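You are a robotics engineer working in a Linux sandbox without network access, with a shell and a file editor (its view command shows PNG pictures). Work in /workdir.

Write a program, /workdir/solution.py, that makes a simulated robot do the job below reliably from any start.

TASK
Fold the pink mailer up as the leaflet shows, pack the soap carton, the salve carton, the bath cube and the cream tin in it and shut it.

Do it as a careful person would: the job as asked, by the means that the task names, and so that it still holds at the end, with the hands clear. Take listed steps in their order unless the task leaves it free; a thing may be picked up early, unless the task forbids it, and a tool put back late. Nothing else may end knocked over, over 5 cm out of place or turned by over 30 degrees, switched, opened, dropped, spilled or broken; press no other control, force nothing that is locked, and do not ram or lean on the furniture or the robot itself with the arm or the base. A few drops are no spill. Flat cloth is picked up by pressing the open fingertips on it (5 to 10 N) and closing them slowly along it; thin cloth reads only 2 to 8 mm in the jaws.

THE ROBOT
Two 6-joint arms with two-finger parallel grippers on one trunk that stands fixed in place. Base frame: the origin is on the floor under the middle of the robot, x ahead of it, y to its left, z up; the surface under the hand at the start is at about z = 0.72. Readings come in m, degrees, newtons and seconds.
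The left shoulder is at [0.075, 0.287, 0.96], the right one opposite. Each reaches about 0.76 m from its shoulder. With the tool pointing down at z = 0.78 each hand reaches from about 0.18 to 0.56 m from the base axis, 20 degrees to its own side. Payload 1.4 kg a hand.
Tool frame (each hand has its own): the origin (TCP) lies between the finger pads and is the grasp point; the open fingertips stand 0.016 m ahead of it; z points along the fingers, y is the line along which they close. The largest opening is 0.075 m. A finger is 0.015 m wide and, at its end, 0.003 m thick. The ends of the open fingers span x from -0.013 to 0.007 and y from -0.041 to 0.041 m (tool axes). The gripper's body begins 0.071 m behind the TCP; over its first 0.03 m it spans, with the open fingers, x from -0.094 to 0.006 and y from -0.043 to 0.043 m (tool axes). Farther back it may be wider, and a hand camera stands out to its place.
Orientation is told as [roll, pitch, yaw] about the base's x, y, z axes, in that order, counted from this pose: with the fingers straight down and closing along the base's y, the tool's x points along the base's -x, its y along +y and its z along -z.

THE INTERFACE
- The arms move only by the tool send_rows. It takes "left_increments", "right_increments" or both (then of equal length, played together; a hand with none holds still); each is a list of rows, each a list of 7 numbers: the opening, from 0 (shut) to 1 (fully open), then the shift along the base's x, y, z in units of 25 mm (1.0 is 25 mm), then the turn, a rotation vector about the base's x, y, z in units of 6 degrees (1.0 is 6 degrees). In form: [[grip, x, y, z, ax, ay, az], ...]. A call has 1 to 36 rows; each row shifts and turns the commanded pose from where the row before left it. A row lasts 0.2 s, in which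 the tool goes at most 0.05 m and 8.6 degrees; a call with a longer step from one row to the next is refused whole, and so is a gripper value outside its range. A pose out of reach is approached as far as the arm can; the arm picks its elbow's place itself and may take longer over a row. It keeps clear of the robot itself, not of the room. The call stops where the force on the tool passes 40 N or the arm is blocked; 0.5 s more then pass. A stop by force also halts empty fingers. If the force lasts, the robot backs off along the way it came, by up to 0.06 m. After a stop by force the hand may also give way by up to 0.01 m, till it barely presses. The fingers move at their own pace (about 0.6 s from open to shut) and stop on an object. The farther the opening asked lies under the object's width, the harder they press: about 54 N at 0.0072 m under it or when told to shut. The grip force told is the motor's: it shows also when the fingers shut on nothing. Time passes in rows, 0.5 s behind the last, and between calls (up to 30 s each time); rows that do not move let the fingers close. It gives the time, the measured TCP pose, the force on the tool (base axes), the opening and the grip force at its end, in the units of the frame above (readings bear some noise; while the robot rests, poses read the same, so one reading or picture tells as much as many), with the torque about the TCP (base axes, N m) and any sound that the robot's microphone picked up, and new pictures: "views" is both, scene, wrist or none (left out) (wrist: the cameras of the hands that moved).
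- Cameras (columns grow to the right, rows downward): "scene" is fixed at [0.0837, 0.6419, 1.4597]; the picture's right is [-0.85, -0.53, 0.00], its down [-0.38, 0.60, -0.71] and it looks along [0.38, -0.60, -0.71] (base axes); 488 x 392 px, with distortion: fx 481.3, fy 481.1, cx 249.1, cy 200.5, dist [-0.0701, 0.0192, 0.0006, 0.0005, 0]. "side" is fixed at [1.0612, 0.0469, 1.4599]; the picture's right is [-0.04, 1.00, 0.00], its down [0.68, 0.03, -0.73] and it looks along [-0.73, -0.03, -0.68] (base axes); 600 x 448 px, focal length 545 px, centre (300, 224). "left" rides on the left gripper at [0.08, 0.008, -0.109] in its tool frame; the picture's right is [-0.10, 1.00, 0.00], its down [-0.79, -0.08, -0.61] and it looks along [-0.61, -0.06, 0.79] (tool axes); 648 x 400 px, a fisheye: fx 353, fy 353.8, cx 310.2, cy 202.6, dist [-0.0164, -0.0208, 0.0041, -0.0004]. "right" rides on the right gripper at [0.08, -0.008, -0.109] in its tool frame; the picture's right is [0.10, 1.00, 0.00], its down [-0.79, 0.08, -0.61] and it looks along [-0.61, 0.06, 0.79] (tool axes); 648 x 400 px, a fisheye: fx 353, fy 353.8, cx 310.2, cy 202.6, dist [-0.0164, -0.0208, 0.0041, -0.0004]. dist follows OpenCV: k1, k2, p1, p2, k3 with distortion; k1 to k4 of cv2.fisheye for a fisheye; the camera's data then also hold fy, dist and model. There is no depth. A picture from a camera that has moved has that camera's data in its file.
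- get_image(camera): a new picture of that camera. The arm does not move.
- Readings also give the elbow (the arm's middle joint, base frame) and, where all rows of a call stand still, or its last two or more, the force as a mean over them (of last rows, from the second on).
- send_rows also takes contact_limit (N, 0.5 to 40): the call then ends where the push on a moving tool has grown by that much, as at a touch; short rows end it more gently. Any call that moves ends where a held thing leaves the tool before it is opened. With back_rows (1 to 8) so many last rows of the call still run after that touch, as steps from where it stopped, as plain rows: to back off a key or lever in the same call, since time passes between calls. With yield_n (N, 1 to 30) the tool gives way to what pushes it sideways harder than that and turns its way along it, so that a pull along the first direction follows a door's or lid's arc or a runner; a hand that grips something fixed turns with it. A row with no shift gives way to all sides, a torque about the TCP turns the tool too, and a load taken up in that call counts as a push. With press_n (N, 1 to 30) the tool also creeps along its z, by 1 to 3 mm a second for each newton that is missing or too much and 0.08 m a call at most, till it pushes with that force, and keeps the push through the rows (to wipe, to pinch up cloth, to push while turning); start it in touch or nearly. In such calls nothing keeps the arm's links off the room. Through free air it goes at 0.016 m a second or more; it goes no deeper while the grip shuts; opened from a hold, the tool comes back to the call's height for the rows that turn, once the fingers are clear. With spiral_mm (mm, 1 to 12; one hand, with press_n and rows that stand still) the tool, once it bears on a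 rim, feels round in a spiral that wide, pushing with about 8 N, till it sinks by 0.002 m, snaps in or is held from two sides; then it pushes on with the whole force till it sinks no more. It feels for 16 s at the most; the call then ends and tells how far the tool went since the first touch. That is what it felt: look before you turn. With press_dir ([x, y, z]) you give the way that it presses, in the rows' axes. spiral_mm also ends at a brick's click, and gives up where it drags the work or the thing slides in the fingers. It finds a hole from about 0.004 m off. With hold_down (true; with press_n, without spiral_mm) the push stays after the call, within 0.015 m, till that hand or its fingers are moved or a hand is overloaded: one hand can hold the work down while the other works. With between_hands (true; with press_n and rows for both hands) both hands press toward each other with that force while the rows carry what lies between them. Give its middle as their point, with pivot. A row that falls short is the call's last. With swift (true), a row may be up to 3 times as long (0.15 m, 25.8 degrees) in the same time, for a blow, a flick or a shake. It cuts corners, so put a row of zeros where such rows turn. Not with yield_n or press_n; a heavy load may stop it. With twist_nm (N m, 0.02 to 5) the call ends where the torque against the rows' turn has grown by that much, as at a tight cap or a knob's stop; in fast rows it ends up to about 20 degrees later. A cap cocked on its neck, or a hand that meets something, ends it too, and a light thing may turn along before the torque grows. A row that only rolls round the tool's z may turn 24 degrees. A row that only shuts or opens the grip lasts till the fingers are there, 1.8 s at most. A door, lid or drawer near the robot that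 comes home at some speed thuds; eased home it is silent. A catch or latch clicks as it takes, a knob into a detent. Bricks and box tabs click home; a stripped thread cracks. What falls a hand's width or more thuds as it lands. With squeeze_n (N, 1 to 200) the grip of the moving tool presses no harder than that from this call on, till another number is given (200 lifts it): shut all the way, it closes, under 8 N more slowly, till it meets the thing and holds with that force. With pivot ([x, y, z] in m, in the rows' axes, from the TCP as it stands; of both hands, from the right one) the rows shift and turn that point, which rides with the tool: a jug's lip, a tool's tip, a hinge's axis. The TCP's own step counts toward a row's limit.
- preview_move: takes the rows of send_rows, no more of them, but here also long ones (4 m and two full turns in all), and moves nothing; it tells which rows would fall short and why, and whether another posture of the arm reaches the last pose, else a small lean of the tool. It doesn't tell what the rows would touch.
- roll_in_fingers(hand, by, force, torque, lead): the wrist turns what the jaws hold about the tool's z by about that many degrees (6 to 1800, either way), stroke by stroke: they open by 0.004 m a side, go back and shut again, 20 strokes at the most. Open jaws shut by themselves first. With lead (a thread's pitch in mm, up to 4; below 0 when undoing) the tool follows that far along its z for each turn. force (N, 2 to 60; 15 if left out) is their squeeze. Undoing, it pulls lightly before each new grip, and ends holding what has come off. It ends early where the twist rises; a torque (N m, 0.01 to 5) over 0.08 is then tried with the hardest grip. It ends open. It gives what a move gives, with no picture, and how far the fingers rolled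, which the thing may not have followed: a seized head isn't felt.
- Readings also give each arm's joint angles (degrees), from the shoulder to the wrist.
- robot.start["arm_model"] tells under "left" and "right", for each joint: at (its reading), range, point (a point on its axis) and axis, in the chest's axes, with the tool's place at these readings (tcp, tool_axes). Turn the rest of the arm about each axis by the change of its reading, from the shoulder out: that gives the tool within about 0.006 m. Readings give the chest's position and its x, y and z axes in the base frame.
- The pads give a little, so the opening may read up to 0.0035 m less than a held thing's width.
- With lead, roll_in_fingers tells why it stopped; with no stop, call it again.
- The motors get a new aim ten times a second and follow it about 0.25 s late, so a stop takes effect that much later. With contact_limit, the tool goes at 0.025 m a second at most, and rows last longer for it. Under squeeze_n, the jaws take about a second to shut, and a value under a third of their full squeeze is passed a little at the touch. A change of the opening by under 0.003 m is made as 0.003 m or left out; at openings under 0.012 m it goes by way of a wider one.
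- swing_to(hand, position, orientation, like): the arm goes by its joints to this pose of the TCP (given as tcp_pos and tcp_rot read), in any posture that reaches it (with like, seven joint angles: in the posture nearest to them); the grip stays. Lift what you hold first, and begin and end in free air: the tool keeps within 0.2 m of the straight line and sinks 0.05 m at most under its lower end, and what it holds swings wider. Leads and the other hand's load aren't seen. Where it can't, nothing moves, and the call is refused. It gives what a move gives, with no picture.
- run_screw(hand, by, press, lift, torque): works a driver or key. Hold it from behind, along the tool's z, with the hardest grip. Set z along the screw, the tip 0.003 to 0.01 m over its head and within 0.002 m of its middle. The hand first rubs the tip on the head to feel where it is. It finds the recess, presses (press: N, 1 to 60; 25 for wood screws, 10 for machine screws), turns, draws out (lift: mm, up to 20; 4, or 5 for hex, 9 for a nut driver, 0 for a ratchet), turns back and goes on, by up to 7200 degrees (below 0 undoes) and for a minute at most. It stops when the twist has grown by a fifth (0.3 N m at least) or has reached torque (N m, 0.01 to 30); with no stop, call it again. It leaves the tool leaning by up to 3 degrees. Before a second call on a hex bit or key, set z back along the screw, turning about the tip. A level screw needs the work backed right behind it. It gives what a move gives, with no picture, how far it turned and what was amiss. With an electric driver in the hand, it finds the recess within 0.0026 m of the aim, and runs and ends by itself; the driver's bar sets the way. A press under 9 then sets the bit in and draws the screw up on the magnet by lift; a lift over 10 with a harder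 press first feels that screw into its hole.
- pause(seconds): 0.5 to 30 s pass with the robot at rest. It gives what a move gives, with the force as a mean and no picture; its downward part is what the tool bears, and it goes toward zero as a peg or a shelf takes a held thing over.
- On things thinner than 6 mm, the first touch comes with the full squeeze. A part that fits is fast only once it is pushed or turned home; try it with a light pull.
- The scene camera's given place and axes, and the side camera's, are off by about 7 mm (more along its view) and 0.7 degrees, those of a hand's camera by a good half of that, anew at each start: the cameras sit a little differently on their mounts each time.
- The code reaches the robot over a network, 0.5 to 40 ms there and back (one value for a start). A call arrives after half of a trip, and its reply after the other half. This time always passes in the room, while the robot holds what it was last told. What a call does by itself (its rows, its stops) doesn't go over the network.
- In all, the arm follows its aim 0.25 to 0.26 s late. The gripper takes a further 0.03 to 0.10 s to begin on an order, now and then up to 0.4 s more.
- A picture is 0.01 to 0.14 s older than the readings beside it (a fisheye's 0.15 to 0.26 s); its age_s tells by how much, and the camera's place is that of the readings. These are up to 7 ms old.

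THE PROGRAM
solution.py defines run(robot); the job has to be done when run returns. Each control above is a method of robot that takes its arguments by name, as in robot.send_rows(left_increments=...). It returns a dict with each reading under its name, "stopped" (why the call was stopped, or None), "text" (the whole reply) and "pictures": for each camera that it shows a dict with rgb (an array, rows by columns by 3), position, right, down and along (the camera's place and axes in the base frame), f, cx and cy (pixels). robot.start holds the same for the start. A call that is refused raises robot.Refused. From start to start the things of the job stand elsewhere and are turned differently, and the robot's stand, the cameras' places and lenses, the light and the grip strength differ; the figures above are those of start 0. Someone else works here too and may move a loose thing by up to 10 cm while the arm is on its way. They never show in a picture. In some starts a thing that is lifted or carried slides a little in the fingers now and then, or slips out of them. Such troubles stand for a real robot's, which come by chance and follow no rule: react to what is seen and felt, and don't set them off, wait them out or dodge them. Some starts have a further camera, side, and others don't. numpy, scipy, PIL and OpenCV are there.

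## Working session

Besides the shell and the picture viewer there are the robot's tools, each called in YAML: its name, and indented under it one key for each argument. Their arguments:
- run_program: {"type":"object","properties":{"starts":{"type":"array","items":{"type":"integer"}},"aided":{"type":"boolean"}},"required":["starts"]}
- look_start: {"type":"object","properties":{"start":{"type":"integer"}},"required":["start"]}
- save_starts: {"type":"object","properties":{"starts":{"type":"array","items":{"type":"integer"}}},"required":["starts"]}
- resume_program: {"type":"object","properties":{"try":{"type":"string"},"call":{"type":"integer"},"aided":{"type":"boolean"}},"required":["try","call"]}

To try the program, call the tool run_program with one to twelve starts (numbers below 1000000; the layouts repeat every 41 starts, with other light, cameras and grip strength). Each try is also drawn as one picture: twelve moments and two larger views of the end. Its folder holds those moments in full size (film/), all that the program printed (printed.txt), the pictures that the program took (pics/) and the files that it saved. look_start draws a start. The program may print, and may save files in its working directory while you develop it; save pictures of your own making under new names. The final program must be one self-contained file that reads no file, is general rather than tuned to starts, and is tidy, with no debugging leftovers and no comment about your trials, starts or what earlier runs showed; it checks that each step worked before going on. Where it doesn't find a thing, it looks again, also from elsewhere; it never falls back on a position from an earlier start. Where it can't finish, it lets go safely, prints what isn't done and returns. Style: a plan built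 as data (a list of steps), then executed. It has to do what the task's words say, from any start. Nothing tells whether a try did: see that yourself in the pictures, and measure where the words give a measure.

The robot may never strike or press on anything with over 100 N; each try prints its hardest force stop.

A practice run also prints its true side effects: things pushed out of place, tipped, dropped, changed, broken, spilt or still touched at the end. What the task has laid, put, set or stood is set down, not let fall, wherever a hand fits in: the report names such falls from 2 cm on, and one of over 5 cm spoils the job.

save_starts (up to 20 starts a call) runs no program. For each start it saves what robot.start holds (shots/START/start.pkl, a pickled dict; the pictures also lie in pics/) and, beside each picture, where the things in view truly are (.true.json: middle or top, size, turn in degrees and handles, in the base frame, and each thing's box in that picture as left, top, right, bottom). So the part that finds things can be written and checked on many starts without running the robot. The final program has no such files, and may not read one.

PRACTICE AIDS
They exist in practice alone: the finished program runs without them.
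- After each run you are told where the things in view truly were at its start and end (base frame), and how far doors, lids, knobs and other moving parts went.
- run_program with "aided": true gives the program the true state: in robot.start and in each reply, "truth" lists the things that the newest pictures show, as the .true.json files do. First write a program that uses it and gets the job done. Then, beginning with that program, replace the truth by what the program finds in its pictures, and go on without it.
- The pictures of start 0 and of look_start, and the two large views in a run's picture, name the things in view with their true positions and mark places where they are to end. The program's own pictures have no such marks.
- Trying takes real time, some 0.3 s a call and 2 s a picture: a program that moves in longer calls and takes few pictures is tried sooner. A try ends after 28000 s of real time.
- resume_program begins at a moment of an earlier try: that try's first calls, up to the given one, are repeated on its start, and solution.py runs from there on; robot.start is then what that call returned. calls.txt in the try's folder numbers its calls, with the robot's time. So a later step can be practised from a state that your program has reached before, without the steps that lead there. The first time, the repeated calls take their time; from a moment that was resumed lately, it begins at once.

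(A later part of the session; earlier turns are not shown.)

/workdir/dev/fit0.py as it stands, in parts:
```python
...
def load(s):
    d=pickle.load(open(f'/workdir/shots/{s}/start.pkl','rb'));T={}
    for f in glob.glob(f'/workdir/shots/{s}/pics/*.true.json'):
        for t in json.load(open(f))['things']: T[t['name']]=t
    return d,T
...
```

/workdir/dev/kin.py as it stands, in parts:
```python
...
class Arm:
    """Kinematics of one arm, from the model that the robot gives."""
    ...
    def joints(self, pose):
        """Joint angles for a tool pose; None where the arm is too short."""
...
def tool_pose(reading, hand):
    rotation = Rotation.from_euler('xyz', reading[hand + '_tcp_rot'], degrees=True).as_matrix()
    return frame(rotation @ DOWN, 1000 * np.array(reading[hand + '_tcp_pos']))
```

```bash
cd /workdir; cat dev/geo.py dev/model.py dev/kin.py dev/rig.py
```

```text
import math
import cv2
import numpy as np
from scipy.spatial.transform import Rotation

# ---------------------------------------------------------------- geometry
# Lengths are in millimetres and angles in degrees throughout.

DOWN = np.diag([-1.0, 1.0, -1.0])
X, Y, Z = np.eye(3)


def unit(v):
    v = np.asarray(v, float)
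    return v / (np.linalg.norm(v, axis=-1, keepdims=True) + 1e-12)


def turn(vector):
    """Rotation matrix of a rotation vector."""
    return cv2.Rodrigues(np.radians(np.asarray(vector, float)))[0]


def turn_of(matrix):
    return Rotation.from_matrix(matrix).as_rotvec(degrees=True)


def frame(rotation=np.eye(3), origin=(0, 0, 0)):
    pose = np.eye(4)
    pose[:3, :3], pose[:3, 3] = rotation, origin
    return pose


def inverse(pose):
    return frame(pose[:3, :3].T, -pose[:3, :3].T @ pose[:3, 3])


def carry(pose, points):
    return np.asarray(points, float) @ pose[:3, :3].T + pose[:3, 3]


def about(point, vector):
    """The rigid motion that turns about an axis through a point."""
    rotation, point = turn(vector), np.asarray(point, float)
    return frame(rotation, point - rotation @ point)


def nudge(six):
    return frame(turn(six[3:6]), six[:3])


def blend(a, b, share):
    rotation = turn(share * turn_of(b[:3, :3] @ a[:3, :3].T)) @ a[:3, :3]
    return frame(rotation, a[:3, 3] + share * (b[:3, 3] - a[:3, 3]))


def wrap(angle, period=360.0):
    return (angle + period / 2) % period - period / 2


def camera_pose(picture):
    u, _, vt = np.linalg.svd(np.array([picture['right'], picture['down'], picture['along']], float).T)
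    return frame(u @ vt, 1000 * np.asarray(picture['position'], float))


def project(picture, pose, points):
    """Pixels of points for a camera at that pose; NaN where they cannot be seen."""
    p = (np.asarray(points, float) - pose[:3, 3]) @ pose[:3, :3]
    k = picture.get('dist')
    radius = np.hypot(p[..., 0], p[..., 1]) + 1e-9
    angle = np.arctan2(radius, p[..., 2])
    if picture.get('model') == 'fisheye':
        a = np.minimum(angle, 1.45)
        s = a * a
        scale = a * (1 + s * (k[0] + s * (k[1] + s * (k[2] + s * k[3])))) / radius
        x, y = p[..., 0] * scale, p[..., 1] * scale
    else:
        scale = np.tan(np.minimum(angle, 0.95)) / radius
        x, y = p[..., 0] * scale, p[..., 1] * scale
        if k is not None:
            s = x * x + y * y
            gain = 1 + s * (k[0] + s * (k[1] + s * k[4]))
            x, y = (x * gain + 2 * k[2] * x * y + k[3] * (s + 2 * x * x),
                    y * gain + k[2] * (s + 2 * y * y) + 2 * k[3] * x * y)
    return np.stack([picture['f'] * x + picture['cx'], picture.get('fy', picture['f']) * y + picture['cy']], -1)


def rays(picture, pose, pixels):
    """Directions of the lines of sight through pixels."""
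    pixels = np.asarray(pixels, float).reshape(-1, 1, 2)
    lens = np.array([[picture['f'], 0, picture['cx']], [0, picture.get('fy', picture['f']), picture['cy']], [0, 0, 1]])
    k = picture.get('dist')
    if picture.get('model') == 'fisheye':
        flat = cv2.fisheye.undistortPoints(pixels, lens, np.asarray(k, float))
    else:
        flat = cv2.undistortPoints(pixels, lens, None if k is None else np.asarray(k, float))
    flat = flat.reshape(-1, 2)
    return unit(np.c_[flat, np.ones(len(flat))]) @ pose[:3, :3].T


def sample(image, pixels, border=0):
    pixels = np.asarray(pixels, np.float32)
    return cv2.remap(image, pixels[..., 0], pixels[..., 1], cv2.INTER_LINEAR, borderValue=border)
from geo import *

# ---------------------------------------------------------------- the mailer
# Its frame: the origin is on the table under the middle of the bottom, x points
# to its right side, y to its back, z up.

CARD = 2.7


def mirrored(half):
    return half + [(-x, y) for x, y in reversed(half) if x]


def arc(x, y, radius, begin, end, count=5):
    return [(x + radius * math.cos(a), y + radius * math.sin(a)) for a in np.radians(np.linspace(begin, end, count))]


def die_cut():
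    """Panels as name: (parent, point of the crease, its axis, outline in the flat blank)."""
    panels = {
        'bottom': (None, (0, 0), Z, mirrored([(98.3, -54), (98.3, 54)])),
        'front': ('bottom', (0, -54), -X, mirrored(arc(0, -112, 11, 90, 0) + [(95, -112), (95, -54)])),
        'back': ('bottom', (0, 54), X, mirrored([(95, 54), (95, 111.7)])),
        'lid': ('back', (0, 111.7), X, mirrored([(87, 111.7), (87, 216.2)])),
        'tuck': ('lid', (0, 216.2), X, mirrored([(82, 216.2)] + arc(64, 249.3, 18, 0, 90))),
    }
    ear = [(95, 57), (145, 57), (145, 96), (120, 110), (95, 110)]
    wing = [(87, 115), (103, 119), (118, 131), (130, 147.5), (136, 161), (136, 192), (87, 211)]
    inner = [(163, 51), (219.7, 50), (219.7, 39), (222.3, 37), (222.3, 20), (219.7, 18)]
    inner += [(x, -y) for x, y in reversed(inner)]
    for side, s in (('R', 1), ('L', -1)):
        def own(points, sy=1):
            return [(s * x, sy * y) for x, y in points]
        panels.update({
            'front ear' + side: ('front', (s * 95, 0), -s * Y, own(ear, -1)),
            'back ear' + side: ('back', (s * 95, 0), -s * Y, own(ear)),
            'outer' + side: ('bottom', (s * 98.3, 0), -s * Y, own([(98.3, -55.3), (156.3, -55.3), (156.3, 55.3), (98.3, 55.3)])),
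            'top' + side: ('outer' + side, (s * 156.3, 0), -s * Y, own([(156.3, -51), (163, -51), (163, 51), (156.3, 51)])),
            'inner' + side: ('top' + side, (s * 163, 0), -s * Y, own(inner)),
            'wing' + side: ('lid', (s * 87, 0), -s * Y, own(wing)),
        })
    return panels


PANELS = die_cut()
NAMES = list(PANELS)


def panel_poses(angles):
    """The motion of each panel out of the flat blank, in the mailer's frame."""
    poses = {'bottom': np.eye(4)}
    for name, (parent, point, axis, _) in PANELS.items():
        if parent:
            poses[name] = poses[parent] @ about((*point, CARD / 2), axis * angles.get(name, 0.0))
    return poses


def rims(step=5.0):
    """Points along the rims of both faces of each panel: place, direction, panel, and the faces' loops."""
    places, directions, owners, loops = [], [], [], []
    for index, (_, _, _, outline) in enumerate(PANELS.values()):
        corners = np.array(outline, float)
        ring, along = [], []
        for a, b in zip(corners, np.roll(corners, -1, 0)):
            count = max(1, round(np.linalg.norm(b - a) / step))
            for share in (np.arange(count) + 0.5) / count:
                ring.append(a + share * (b - a))
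                along.append(unit(b - a))
        for height in (0.0, CARD):
            places += [(*p, height) for p in ring]
            directions += [(*d, 0.0) for d in along]
            owners += [index] * len(ring)
        dense = np.concatenate([np.linspace(a, b, max(1, round(np.linalg.norm(b - a) / 12)), endpoint=False)
                                for a, b in zip(corners, np.roll(corners, -1, 0))])
        loops += [(index, np.c_[dense, np.full(len(dense), height)]) for height in (0.0, CARD / 2, CARD)]
    return np.array(places), np.array(directions), np.array(owners), loops


RIM, RIM_ALONG, RIM_OWNER, FACES = rims()
from geo import *

# ---------------------------------------------------------------- the arms


class Arm:
    """Kinematics of one arm, from the model that the robot gives."""

    def __init__(self, model, chest):
        moving = [i for i, (low, high) in enumerate(model['range']) if high > low]
        self.moving = moving
        self.limits = np.array(model['range'], float)[moving]
        self.axes = unit(np.array(model['axis'], float)[moving])
        self.points = 1000 * (np.array(model['point'], float)[moving] + chest)
        self.home = np.array(model['at'], float)[moving]
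        u, _, vt = np.linalg.svd(np.array(model['tool_axes'], float).T)
        self.tool = frame(u @ vt, 1000 * (np.array(model['tcp'], float) + chest))
        base, shoulder, elbow, wrist, yoke, flange = self.points
        centre = flange + self.axes[5] * ((yoke - flange) @ self.axes[5])
        self.centre = carry(inverse(self.tool), centre)
        self.lengths = [np.linalg.norm(b - a) for a, b in ((shoulder, elbow), (elbow, wrist), (wrist, centre))]
        self.offset = np.linalg.norm((shoulder - base)[:2])
        self.zero = np.zeros(6)
        self.zero = self.home - self.joints(self.tool)

    def chain(self, joints):
        """The tool's pose, and each joint's point and axis."""
        motion, points, axes = np.eye(4), [], []
        for point, axis, angle in zip(self.points, self.axes, joints - self.home):
            points.append(carry(motion, point))
            axes.append(motion[:3, :3] @ axis)
            motion = motion @ about(point, axis * angle)
        return motion @ self.tool, np.array(points), np.array(axes)

    def joints(self, pose):
        """Joint angles for a tool pose; None where the arm is too short."""
        upper, fore, link = self.lengths
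        centre = carry(pose, self.centre) - [*self.points[0, :2], self.points[1, 2]]
        heading = math.atan2(centre[1], centre[0])
        out = np.array([math.cos(heading), math.sin(heading), 0.0])
        across = np.array([-out[1], out[0], 0.0])
        along = pose[:3, 2]
        pitch = math.atan2(along @ out, along[2]) % (2 * math.pi)
        r = centre @ out - self.offset - link * math.sin(pitch)
        h = centre[2] - link * math.cos(pitch)
        cosine = (r * r + h * h - upper ** 2 - fore ** 2) / (2 * upper * fore)
        if abs(cosine) > 1:
            return None
        bend = math.acos(cosine)
        lift = math.atan2(r, h) - math.atan2(fore * math.sin(bend), upper + fore * math.cos(bend))
        hinge = out * math.cos(pitch) - Z * math.sin(pitch)
        side = self.axes[0, 2]
        angles = [side * heading, lift, bend, pitch - lift - bend, -side * math.asin(along @ across),
                  side * math.atan2(-pose[:3, 1] @ hinge, pose[:3, 0] @ hinge)]
        return np.degrees(angles) + self.zero

    def margin(self, pose):
        """How many degrees the joints keep from their limits, and the elbow from being straight."""
        joints = self.joints(pose)
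        if joints is None:
            return -90.0
        return min(*(joints - self.limits[:, 0]), *(self.limits[:, 1] - joints), joints[2] - self.zero[2] - 8)


def tool_pose(reading, hand):
    rotation = Rotation.from_euler('xyz', reading[hand + '_tcp_rot'], degrees=True).as_matrix()
    return frame(rotation @ DOWN, 1000 * np.array(reading[hand + '_tcp_pos']))
# development harness
from kin import *
from model import *
import pickle,time
np.set_printoptions(precision=1,suppress=True,linewidth=160)
H=('left','right')
def ori(yaw=0,pitch=0,roll=0):
    """yaw about z, then pitch (tips ahead for >0) about own y, roll about own x"""
    return turn(Z*yaw)@turn(-Y*pitch)@turn(X*roll)@DOWN
class Rig:
    def __init__(s,robot,state=None):
        s.robot=robot;s.r=robot.start;s.log=[s.r];s.truth={}
        am=state['am'] if state else s.r['arm_model']
        s.am=am
        s.arm={h:Arm(am[h],np.array([0,0,.96])) for h in H}
        s.cmd={h:tool_pose(s.r,h) for h in H}
        s.grip={h:min(1,s.r[h+'_grip_width']/.075) for h in H}
        s.n=0;s.note(s.r)
    def note(s,r):
        for t in r.get('truth',[]) or []: s.truth[t['name']]=t
    def pose(s,h): return tool_pose(s.r,h)
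    def q(s,h): return np.array(s.r[h+'_joint angles'])[s.arm[h].moving]
    def move(s,speed=30,rate=7,views='none',hold=0,**k):
        paths={h:k.pop(h) for h in H if h in k}
        n=max(len(p) for p in paths.values());rows={h:[] for h in paths}
        for i in range(n):
            seg={}
            for h,p in paths.items():
                w=p[min(i,len(p)-1)]
                T,g=w if isinstance(w,tuple) else (w,s.grip[h])
                if T is None: T=s.cmd[h]
                seg[h]=(T[:3,3]-s.cmd[h][:3,3],turn_of(T[:3,:3]@s.cmd[h][:3,:3].T),s.grip[h],g);s.cmd[h]=T.copy();s.grip[h]=g
            m=int(max(max(np.linalg.norm(d)/speed,np.linalg.norm(w)/rate) for d,w,_,_ in seg.values()))+1
            for h,(d,w,g0,g) in seg.items():
                rows[h]+=[[float(g0+(g-g0)*(j+1)/m),*map(float,d/m/25),*map(float,w/m/6)] for j in range(m)]
        for h in rows: rows[h]+=[[s.grip[h],0,0,0,0,0,0]]*hold
        N=len(next(iter(rows.values())))
        for a in range(0,N,36):
            r=s.robot.send_rows(**{h+'_increments':rows[h][a:a+36] for h in rows},views=views if a+36>=N else 'none',**k)
            s.r=r;s.log.append(r);s.note(r);s.n+=1
            if a+36>=N: r['cmds']={h:s.cmd[h].copy() for h in H}
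            bad=[x for x in r if 'reach' in x or 'short' in x]
            if r['stopped'] or bad:
                print('  !!',s.n,r['stopped'],[(x,r[x]) for x in bad])
                for h in rows: s.cmd[h]=s.pose(h)
                break
        return r
    def look(s,c):
        r=s.robot.get_image(camera=c);s.note(r);s.n+=1
        s.log.append(dict(s.r,pictures=r['pictures'],truth=r.get('truth')));return r['pictures'][c]
    def save(s): pickle.dump(s.log,open('log.pkl','wb'))
    def M(s):
        m=s.truth['pink mailer'];return frame(turn(Z*m['yaw']),[m['centre'][0]*1000,m['centre'][1]*1000,720])
class Cal(Rig):
    """moves in true coordinates of the mailer's frame"""
    def __init__(s,robot,start='37',M=None):
        am=pickle.load(open(f'/workdir/shots/{start}/start.pkl','rb'))['arm_model']
        Rig.__init__(s,robot,dict(am=am));c=pickle.load(open('/workdir/dev/cal.pkl','rb'));s.p={h:c[start,h] for h in H}
        if M is None and 'pink mailer' not in s.truth: s.look('side')
        s.W=s.M() if M is None else M
    def base(s,h):
        B=frame(origin=s.arm[h].points[0]);return B@nudge(s.p[h][12:18])@inverse(B)
    def true(s,h,T=None):
        A=s.arm[h];T=s.pose(h) if T is None else T
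        return inverse(s.W)@s.base(h)@A.chain(A.joints(T)+s.p[h][:6]*[0,1,1,1,1,1])[0]
    def read(s,h,T):
        A=s.arm[h];T=inverse(s.base(h))@s.W@T
        if A.margin(T)<0: raise Exception(f'unreachable {h} {T[:3,3]} {A.joints(T)}')
        return A.chain(A.joints(T)-s.p[h][:6]*[0,1,1,1,1,1])[0]
    def go(s,tag='',**k):
        hs=[h for h in H if h in k]
        for h in hs: k[h]=[((None if w[0] is None else s.read(h,w[0])),w[1]) if isinstance(w,tuple) else s.read(h,w) for w in k[h]]
        r=s.move(**k)
        print(s.n,tag,*[f"{h[0]} tip {carry(s.true(h),TIP)} lag {carry(s.true(h),TIP)-carry(s.true(h,s.cmd[h]),TIP)} F {s.W[:3,:3].T@r[h+'_contact_force']} w {1000*r[h+'_grip_width']:.1f}" for h in hs])
        return r
    def ang(s,*cams):
        s.truth={}
        for c in cams or ('side',): s.look(c)
        m=s.truth.get('pink mailer');o=''
        if m: D=inverse(s.W)@s.M();o=f"at {D[:2,3]} {turn_of(D[:3,:3])[2]:.0f} z{m['centre'][2]} t{m['tilt']}"
        print('   ',s.n,o,{k[12:].replace('right ','R').replace('left ','L').replace(' wall',''):t['now'] for k,t in s.truth.items() if 'now' in t and abs(t['now'])>=1})
TIP=np.array([0,0,15.5])
def mo(yaw=0,lu=0,lv=0):
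    """orientation in the mailer frame: yaw 0 = camera toward -v; then the hand leans toward +u by lu, +v by lv"""
    return turn([-lv,lu,0])@turn(Z*(90+yaw))@DOWN
def at(p,R,tip=TIP): return frame(R,np.asarray(p,float)-R@tip)
def servo(R,h,T,n=3,tol=.8,ax=(1,1,1)):
    C=R.true(h,R.cmd[h])
    for i in range(n):
        e=(T[:3,3]-R.true(h)[:3,3]+(T[:3,:3]-R.true(h)[:3,:3])@TIP)*ax
        if abs(e).max()<tol: break
        C[:3,3]+=e;R.move(**{h:[R.read(h,C)]},hold=1)
    return C
def shift(R,h,d,g=None,tag='',**k):
    C=R.true(h,R.cmd[h]);C[:3,3]+=d
    return R.go(tag,**{h:[(C,R.grip[h] if g is None else g)]},**k)
def touch(R,h,step=1.5):
    z=R.true(h)[2,3];still=0
    for i in range(25):
        C=R.true(h,R.cmd[h]);C[2,3]-=step;R.move(**{h:[R.read(h,C)]},hold=1);z1=R.true(h)[2,3]
        still=still+1 if z-z1<.3*step and i>0 else 0;z=z1
        if still>=2: break
def resume(robot,prev,call):
    L=pickle.load(open(f'/workdir/runs/{prev}/log.pkl','rb'))
    R=Cal(robot,M=[r['W'] for r in L[:call+1] if 'W' in r][-1] if any('W' in r for r in L[:call+1]) else frame(turn(Z*-85),[366,-18,720]))
    R.log=L[:call+1];R.n=call
    R.cmd={h:T.copy() for h,T in [r['cmds'] for r in R.log if 'cmds' in r][-1].items()}
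    return R
```

```bash
cd /workdir; cat dev/fit0.py dev/cal1.py; cat solution.py
```

```text
from model import *
import pickle,glob,json
def load(s):
    d=pickle.load(open(f'/workdir/shots/{s}/start.pkl','rb'));T={}
    for f in glob.glob(f'/workdir/shots/{s}/pics/*.true.json'):
        for t in json.load(open(f))['things']: T[t['name']]=t
    return d,T
def mframe(T):
    m=T['pink mailer'];return frame(turn(Z*m['yaw']),[m['centre'][0]*1000,m['centre'][1]*1000,720])
def redness(rgb):
    f=rgb.astype(np.float32)
    return (f[...,0]-f[...,1])/(f[...,0]+f[...,1]+10)
def rect(p,C,ur=(-250,250),vr=(-140,290),z=CARD,res=0.5,img=None):
    U,V=np.meshgrid(np.arange(ur[0],ur[1],res),np.arange(vr[1],vr[0],-res))
    return sample(p['rgb'] if img is None else img,project(p,C,np.stack([U,V,0*U+z],-1)))
def silhouette(p,C,poses):
    m=np.zeros(p['rgb'].shape[:2],np.uint8)
    for i,l in FACES:
        cv2.fillPoly(m,[np.round(project(p,C,carry(poses[NAMES[i]],l))*16).astype(np.int32)],255,shift=4)
    return m
def fit_flat(p,C,reaches=(40,30,20,12,8,5,4,4)):
    poses=panel_poses({});f=p['rgb'].astype(np.float32)
    red=redness(p['rgb']);diff=f[...,0]-f[...,1];val=f.max(-1)
    for reach in reaches:
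        m=silhouette(p,C,poses)
        q=project(p,C,RIM);t=unit(project(p,C,RIM+RIM_ALONG)-q);n=np.c_[t[:,1],-t[:,0]]
        a=sample(m,(q+1.5*n)[None],128)[0];b=sample(m,(q-1.5*n)[None],128)[0]
        n[a>b]*=-1
        far=sample(m,(q+4*n)[None],128)[0]
        ok=(np.minimum(a,b)<60)&(np.maximum(a,b)>200)&(far<30)
        half=np.array([ (project(p,C,RIM*[1,1,0]+[0,0,CARD]-RIM*[0,0,1])-q)[i]@n[i] for i in range(0)])
        other=project(p,C,RIM*[1,1,-1]+[0,0,CARD]); ok&=((other-q)*n).sum(1)<=0
        idx=np.where(ok)[0];q=q[idx];n=n[idx]
        s=np.arange(-reach-3,reach+3.1,.5)
        pts=q[:,None]+s[None,:,None]*n[:,None]
        D=sample(diff,pts,np.nan);V=sample(val,pts,np.nan);Rr=sample(red,pts,np.nan)
        g=D[:,4:-8]-D[:,8:-4]
        good=(Rr[:,:-12]>.09)&(Rr[:,12:]<.04)&(V[:,12:]>70)&(V[:,:-12]>100)
        g=np.where(good,g,0);g=np.nan_to_num(g)
        j=(g/(1+(s[6:-6]/reach)**2)).argmax(1);r=np.arange(len(j));k=g[r,j]>15
        w=np.clip(j[:,None]+np.arange(-3,4),0,g.shape[1]-1);gw=np.maximum(g[r[:,None],w]-.5*g[r,j][:,None],0)
        off=(gw*s[6:-6][w]).sum(1)/(gw.sum(1)+1e-9)
        idx=idx[k];n=n[k];tgt=q[k]+off[k,None]*n
        if len(idx)<30: return C,0,9
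        for it in range(3):
            res=lambda x:((project(p,nudge(x)@C,RIM[idx])-tgt)*n).sum(1)
            r0=res(np.zeros(6));J=np.array([(res(e*.01)-r0)/.01 for e in np.eye(6)]).T
            W=1/(1+(r0/(reach/5))**2)
            H=J.T@(J*W[:,None])+np.diag([1e-3]*3+[.05]*3)*reach
            C=nudge(-np.linalg.solve(H,J.T@(W*r0)))@C
    return C,len(idx),float(np.median(abs(r0)))
if __name__=='__main__':
    acc=0;cnt=0
    for s in range(40):
        d,T=load(s);M=mframe(T)
        for c in ['left','right']:
            p=d['pictures'][c];C0=inverse(M)@camera_pose(p);C,n,e=fit_flat(p,C0)
            E=inverse(C0)@C
            if s<12: print(s,c,n,round(e,2),(M[:3,:3]@(C[:3,3]-C0[:3,3])).round(1),turn_of(M[:3,:3]@C[:3,:3]@C0[:3,:3].T@M[:3,:3].T).round(1))
            if n>150 and e<.6:
                im=rect(p,C,res=.3).astype(np.float32);w=cv2.erode((im.max(-1)>75).astype(np.uint8),np.ones((15,15)))[...,None]
                acc=acc+im*w;cnt=cnt+w.astype(int)
    im=(acc/np.maximum(cnt,1)).astype(np.uint8)[...,::-1].copy()
    np.save('/tmp/avg.npy',im)
    im=im[:,im.shape[1]//2-100:].copy()
    for n,(_,_,_,o) in PANELS.items():
        o=np.array(o);cv2.polylines(im,[np.round(np.c_[(o[:,0]+30)/.3,(290-o[:,1])/.3]).astype(np.int32)],True,(255,0,0),1)
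    cv2.imwrite('/tmp/a.png',im)
from cal0 import *
out={}
for run in sys.argv[1:]:
    am,M,D=data(run)
    for h in H:
        A=Arm(am[h],np.array([0,0,.96]));d=[x for x in D if x['h']==h and x['e']<.45 and x['n']>110]
        mount=inverse(d[0]['T'])@d[0]['C0']
        for x in d:
            x['j']=A.joints(x['T']);x['g']=grav(A,x['j']);x['s']=np.sign(x['j']-x['qp'][A.moving])
        def res(p,mode):
            o=[]
            for x in d:
                q=x['j']+p[:6]*[0,1,1,1,1,1]+(mode>0)*p[18:24]*x['g']+(mode>1)*p[24:30]*x['s']
                B=frame(origin=A.points[0]);T=B@nudge(p[12:18])@inverse(B)@A.chain(q)[0];Tt=x['C']@inverse(mount@nudge(p[6:12]))
                o+=[*(Tt[:3,3]-T[:3,3]),*(3*turn_of(Tt[:3,:3]@T[:3,:3].T))]
            return np.r_[o,p[:6]*.3,p[6:9]*.3,p[9:12]*2,p[12:15]*.15,p[15:18]*.5,p[18:24]*[1,5,5,1,1,1],p[24:]*2]
        print(run,h)
        for mode in (0,2):
            s=least_squares(res,np.zeros(30),args=(mode,),loss='soft_l1');r=s.fun[:6*len(d)].reshape(-1,6)
            print(mode,np.sqrt((r**2).mean(0))/[1,1,1,3,3,3],'off',s.x[1:6],'cam',s.x[6:12],s.x[12:18]);
            if mode>1:print('    ',s.x[18:24],s.x[24:])
            if mode==0: out[run[-2:],h]=s.x[:18]
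        print('   track err by joint rms',np.sqrt(np.mean([(x['j']-A.joints(x['cmd']))**2 for x in d],0)),'xyz',np.sqrt(np.mean([(x['T']-x['cmd'])[:3,3]**2 for x in d],0)),np.mean([(x['T']-x['cmd'])[:3,3] for x in d],0))
pickle.dump(out,open('cal.pkl','wb'))
import sys; sys.path.insert(0,'/workdir/dev')
from rig import *
def run(robot):
    R=resume(robot,'012_start37',19);h='right'
    RR=mo(0,60,0)
    def P(a,r): return [98.3+r*math.cos(np.radians(a)),0,r*math.sin(np.radians(a))]
    R.go(right=[(at([240,0,60],RR),0),at([235,0,10],RR),at([192,0,8],RR)],hold=1);R.ang()
    R.go(right=[at([185,0,35],RR)],speed=8,hold=1);R.ang()
    R.go(right=[at([165,0,45],RR),at(P(40,50),RR)],speed=8,hold=1);R.ang()
    R.go(right=[at([175,0,25],RR)],speed=8,hold=1);R.ang()
    for a in (75,100,125):
        R.go(right=[at(P(b,48),RR) for b in range(30,a+1,10)]+[at(P(a,48),RR)],speed=8,hold=1);R.ang()
        R.go(right=[at(P(b,48),RR) for b in range(a,25,-10)]+[at([170,0,25],RR)],speed=8,hold=1);R.ang()
    R.move(right=[R.cmd[h]],hold=35);R.move(right=[R.cmd[h]],hold=35);R.ang()
    R.save()
```

View /workdir/start0/pics/000_side.png

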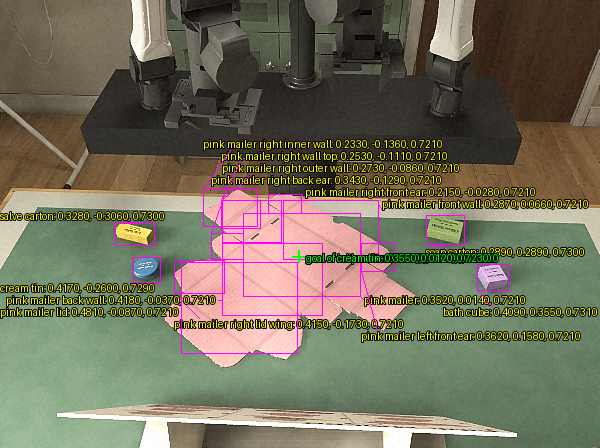

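View /workdir/start0/pics/000_scene.png

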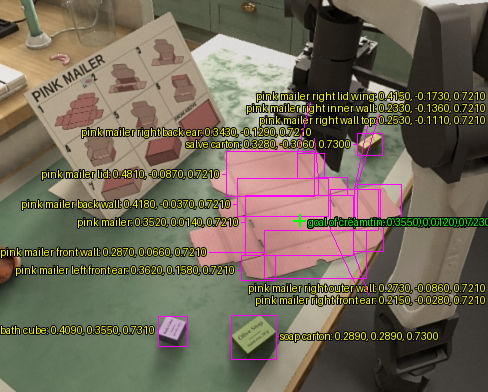

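View /workdir/runs/013_start37/film.png

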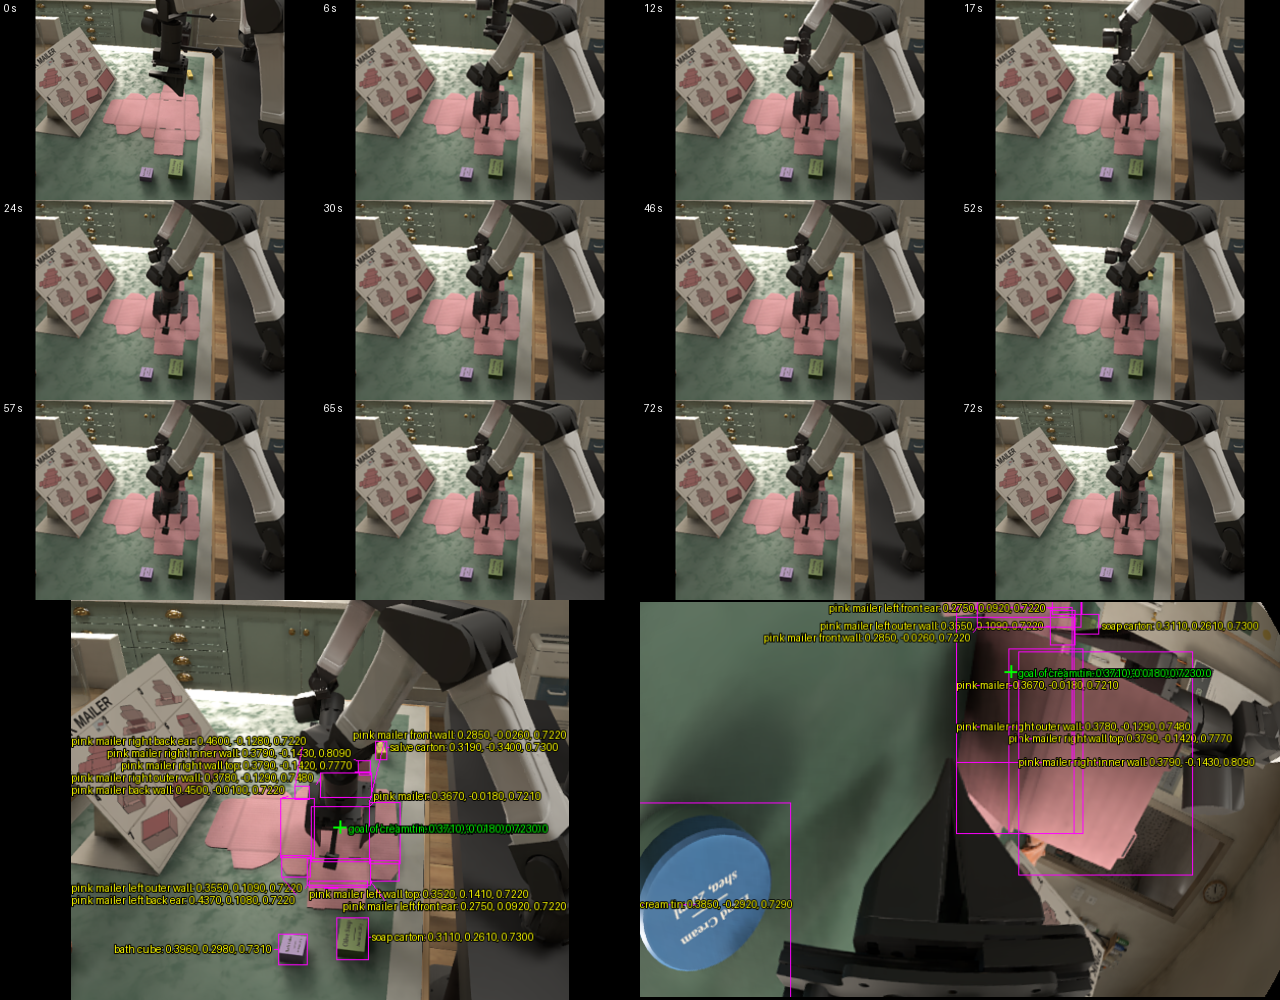

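```bash
cd /workdir; ls runs/012_start37 runs/012_start37/pics runs/013_start37/pics pics; cat runs/012_start37/printed.txt | cut -c1-260; cat shots/0/pics/000_side.true.json | head -c 5000
```

```text
pics:

runs/012_start37:
calls.txt
film
film.png
log.pkl
pics
printed.txt
solution.py

runs/012_start37/pics:
000_left.json
000_left.png
000_right.json
000_right.png
000_scene.json
000_scene.png
000_side.json
000_side.png
009_side.json
009_side.png
011_side.json
011_side.png
013_side.json
013_side.png
015_side.json
015_side.png
018_side.json
018_side.png
020_side.json
020_side.png
022_side.json
022_side.png

runs/013_start37/pics:
023_side.json
023_side.png
026_side.json
026_side.png
028_side.json
028_side.png
030_side.json
030_side.png
033_side.json
033_side.png
035_side.json
035_side.png
038_side.json
038_side.png
040_side.json
040_side.png
043_side.json
043_side.png
046_side.json
046_side.png
049_side.json
049_side.png
054_side.json
054_side.png
1  l tip [-59.3   1.3  24.6] lag [0.6 1.4 4.6] F [-0.5 -0.7  0.1] w 75.0
2 press l tip [-60.7   0.7   2.9] lag [ 5.3  0.8 28.9] F [-5.1 -5.2 19.8] w 75.0
3  r tip [210.    3.8  16.8] lag [-0.6  3.8  4.6] F [-0.2 -0.9  1.9] w 30.2
4  r tip [209.9   3.9   4.2] lag [-0.7  3.9  5. ] F [-0.2 -0.1  2.8] w 30.2
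5  r tip [206.7   3.8   2.9] lag [26.1  3.8  3.7] F [5.8 0.3 4.3] w 30.6
   finger [221.6   3.8  -0.2]
6  r tip [200.9   2.8  22. ] lag [17.4  2.8 -7.3] F [ 2.9  0.4 -0.9] w 30.3
   finger [215.7   2.8  18.7]
    7 at [0. 0.] 0 z0.721 t0 {'Rinner': 3.1, 'Rwall top': 3.5, 'Router': 5.4}
8  r tip [195.4   3.2  37.3] lag [18.9  3.2 -7. ] F [ 5.   0.9 -1.2] w 30.6
   finger [210.3   3.3  33.9]
    9 at [0. 0.] 0 z0.721 t0 {'Rinner': 9.0, 'Rwall top': 9.5, 'Router': 7.2}
10  r tip [185.5   3.6  52. ] lag [21.   3.6 -5.2] F [4.5 0.1 0.7] w 30.6
   finger [200.5   3.7  48.8]
    11 at [0. 0.] 0 z0.721 t0 {'Rinner': 14.9, 'Rwall top': 21.5, 'Router': 6.7}
12  r tip [166.4   3.7  61.8] lag [16.9  3.7 -5.5] F [2.7 0.5 0.1] w 30.3
   finger [181.2   3.7  58.5]
    13 at [0. 0.] 0 z0.721 t0 {'Rinner': 15.1, 'Rwall top': 50.1, 'Router': 1.2}
14  r tip [138.9  -3.6  67.2] lag [ 4.5 -3.6 -6.1] F [-1. -0. -1.] w 30.2
   finger [153.5  -3.6  63.3]
    15 at [0. 0.] 0 z0.721 t0 {'Rwall top': 21.8}
16  r tip [173.8  -4.4  97.2] lag [-0.6 -4.4 -6.1] F [-0.3  0.5 -1.3] w 30.2
    17 at [0. 0.] 0 z0.721 t0 {'Rwall top': 21.8}
18  r tip [213.7  -3.6  99.1] lag [-0.8 -3.6 -4.3] F [-0.8  0.9 -1.1] w 30.2
    19 at [0. 0.] 0 z0.721 t0 {'Rwall top': 21.8}
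{"time_s": 0.0, "things": [{"name": "pink mailer", "centre": [0.352, 0.014, 0.721], "size": [0.196, 0.108, 0.003], "yaw": -128.0, "tilt": 0, "foot_top_z": [0.72, 0.723], "box": [243, 213, 360, 296]}, {"name": "soap carton", "centre": [0.289, 0.289, 0.73], "size": [0.062, 0.042, 0.02], "yaw": -107.0, "tilt": 0, "foot_top_z": [0.72, 0.74], "box": [426, 215, 464, 244]}, {"name": "pink mailer inside", "top": [0.355, 0.012, 0.723], "size": [0.152, 0.081], "yaw": -128.0}, {"name": "salve carton", "centre": [0.328, -0.306, 0.73], "size": [0.068, 0.022, 0.02], "yaw": -106.0, "tilt": 0, "foot_top_z": [0.72, 0.74], "box": [115, 223, 154, 245]}, {"name": "bath cube", "centre": [0.409, 0.355, 0.731], "size": [0.036, 0.036, 0.022], "yaw": -76.0, "tilt": 0, "foot_top_z": [0.72, 0.742], "box": [477, 264, 508, 290]}, {"name": "cream tin", "centre": [0.417, -0.26, 0.729], "size": [0.044, 0.044, 0.019], "yaw": -75.0, "tilt": 0, "foot_top_z": [0.72, 0.739], "box": [133, 257, 160, 282]}, {"name": "pink mailer right back ear", "centre": [0.343, -0.129, 0.721], "handles": [[0.328, -0.141, 0.721]], "moves": "turns", "axis": [-0.78, 0.62, 0.0], "pivot": [0.359, -0.112, 0.721], "now": 0.0, "shut_open": [90.0, 0.0], "box": [211, 233, 243, 259]}, {"name": "pink mailer right outer wall", "centre": [0.273, -0.086, 0.721], "moves": "turns", "axis": [-0.78, 0.62, 0.0], "pivot": [0.291, -0.063, 0.721], "now": -0.0, "shut_open": [90.0, 0.0], "box": [222, 200, 281, 242]}, {"name": "pink mailer right wall top", "centre": [0.253, -0.111, 0.721], "moves": "turns", "axis": [-0.78, 0.62, 0.0], "pivot": [0.255, -0.108, 0.721], "now": 0.0, "shut_open": [90.0, 0.0], "box": [221, 200, 260, 228]}, {"name": "pink mailer right inner wall", "centre": [0.233, -0.136, 0.721], "handles": [[0.221, -0.152, 0.721]], "moves":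 "turns", "axis": [-0.78, 0.62, 0.0], "pivot": [0.251, -0.114, 0.721], "now": 0.0, "shut_open": [90.0, 0.0], "box": [203, 189, 257, 226]}, {"name": "pink mailer right lid wing", "centre": [0.415, -0.173, 0.721], "handles": [[0.411, -0.195, 0.721]], "moves": "turns", "axis": [-0.78, 0.62, 0.0], "pivot": [0.426, -0.155, 0.721], "now": 0.0, "shut_open": [90.0, 0.0], "box": [174, 260, 224, 293]}, {"name": "pink mailer back wall", "centre": [0.418, -0.037, 0.721], "moves": "turns", "axis": [-0.62, -0.78, 0.0], "pivot": [0.395, -0.019, 0.721], "now": -0.0, "shut_open": [90.0, 0.0], "box": [222, 243, 322, 315]}, {"name": "pink mailer right front ear", "centre": [0.215, -0.028, 0.721], "handles": [[0.206, -0.045, 0.721]], "moves": "turns", "axis": [-0.78, 0.62, 0.0], "pivot": [0.228, -0.008, 0.721], "now": -0.0, "shut_open": [90.0, 0.0], "box": [268, 194, 301, 213]}, {"name": "pink mailer front wall", "centre": [0.287, 0.066, 0.721], "moves": "turns", "axis": [0.62, 0.78, 0.0], "pivot": [0.31, 0.048, 0.721], "now": 0.0, "shut_open": [90.0, 0.0], "box": [283, 200, 378, 259]}, {"name": "pink mailer lid", "centre": [0.481, -0.087, 0.721], "moves": "turns", "axis": [-0.62, -0.78, 0.0], "pivot": [0.44, -0.055, 0.721], "now": -0.0, "shut_open": [90.0, 0.0], "box": [181, 262, 297, 353]}, {"name": "pink mailer left front ear", "centre": [0.362, 0.158, 0.721], "handles": [[0.376, 0.17, 0.721]], "moves": "turns", "axis": [0.78, -0.62, 0.0], "pivot": [0.345, 0.141, 0.721], "now": -0.0, "shut_open": [90.0, 0.0], "box": [361, 243, 394, 271]}]}
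```

```bash
cd /workdir; cat > /tmp/f.py <<'E'
import sys; sys.path.insert(0,'/workdir/dev')
from rig import *
np.set_printoptions(precision=2,suppress=True,linewidth=170)
d=pickle.load(open('shots/37/start.pkl','rb'))
A=Arm(d['arm_model']['right'],np.array([0,0,.96]))
print(A.limits.T,A.points,A.zero,A.lengths)
for run in ('004_start36','004_start37'):
    L=pickle.load(open(f'runs/{run}/log.pkl','rb'))
    print(L[1].keys())
    for h in H:
        A=Arm(L[0]['arm_model'][h],np.array([0,0,.96]))
        prev=None
        print(run,h)
        for r in L:
            c=r.get('cmds') or r.get('cmd')
            if c is None or r['stopped']: continue
            q=A.joints(tool_pose(r,h));qc=A.joints(c[h])
            if prev is not None and abs(qc-prev).max()>1: print(np.sign(qc-prev).astype(int),qc-q,q.round(0),np.array(r[h+'_contact_force']))
            prev=qc
E
python3 /tmp/f.py | head -70; cat dev/cal0.py | head -24
```

```text
[[-148.  -88.    2.  -88.    2. -118.]
 [ 173.  118.  175.   88.  178.  118.]] [[  60.  -300.   919.1]
 [  79.2 -294.4  960. ]
 [ 139.5 -277.  1216.4]
 [ 379.7 -207.7 1183.3]
 [ 417.  -196.9 1108.9]
 [ 378.7 -207.8 1074. ]] [  0.01  -0.02  13.79 -13.78  90.     0.01] [np.float64(263.96933534030035), np.float64(252.17878578500608), np.float64(74.0263289706115)]
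dict_keys(['stopped', 'text', 't', 'left_tcp_pos', 'left_tcp_rot', 'left_contact_force', 'left_wrist_torque', 'left_grip_width', 'left_grasp_force', 'left_joint angles', 'left_elbow', 'right_tcp_pos', 'right_tcp_rot', 'right_contact_force', 'right_wrist_torque', 'right_grip_width', 'right_grasp_force', 'right_joint angles', 'right_elbow', "right joints allow a turn about the tool's z of", 'chest position', 'chest axes', 'truth', 'pictures'])
004_start36 left
from rig import *
from fit0 import *
from scipy.optimize import least_squares
import sys,os
np.set_printoptions(precision=2,suppress=True,linewidth=170)
def data(run):
    if os.path.exists(run+'/fits.pkl'): return pickle.load(open(run+'/fits.pkl','rb'))
    L=pickle.load(open(run+'/log.pkl','rb'));M=mframe({t['name']:t for t in L[0]['truth']});D=[]
    for i,r in enumerate(L):
        for h,p in r['pictures'].items():
            if h in H and i:
                C0=inverse(M)@camera_pose(p);C,n,e=fit_flat(p,C0,(50,40,30,20,12,8,5,4,4))
                D.append(dict(h=h,T=tool_pose(r,h),q=np.array(r[h+'_joint angles']),qp=np.array(L[i-1][h+'_joint angles']),C0=camera_pose(p),C=M@C,n=n,e=e,cmd=r.get('cmd'),F=r[h+'_contact_force']))
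    o=(L[0]['arm_model'],M,D);pickle.dump(o,open(run+'/fits.pkl','wb'));return o
def grav(A,q):
    T,P,ax=A.chain(q)
    ms=[(1,(P[1]+P[2])/2,1.47),(2,(P[2]+P[3])/2,.98),(3,P[3]*.5+.5*carry(T,A.centre),.47),(4,carry(T,A.centre),.4),(5,carry(T,[-44,0,-95]),.55),(5,carry(T,[60,0,-110]),.08)]
    return np.array([sum(ax[j]@np.cross((p-P[j])/1000,[0,0,-9.81*m]) for k,p,m in ms if k>=j) for j in range(6)])
if __name__=='__main__':
  for run in sys.argv[1:]:
    am,M,D=data(run)
    for h in H:
        A=Arm(am[h],np.array([0,0,.96]));d=[x for x in D if x['h']==h and x['e']<.45 and x['n']>110]
        print(run,h,len(d))Traceback (most recent call last):
  File "/tmp/f.py", line 17, in <module>
    q=A.joints(tool_pose(r,h));qc=A.joints(c[h])
                                           ~^^^
IndexError: only integers, slices (`:`), ellipsis (`...`), numpy.newaxis (`None`) and integer or boolean arrays are valid indices
```

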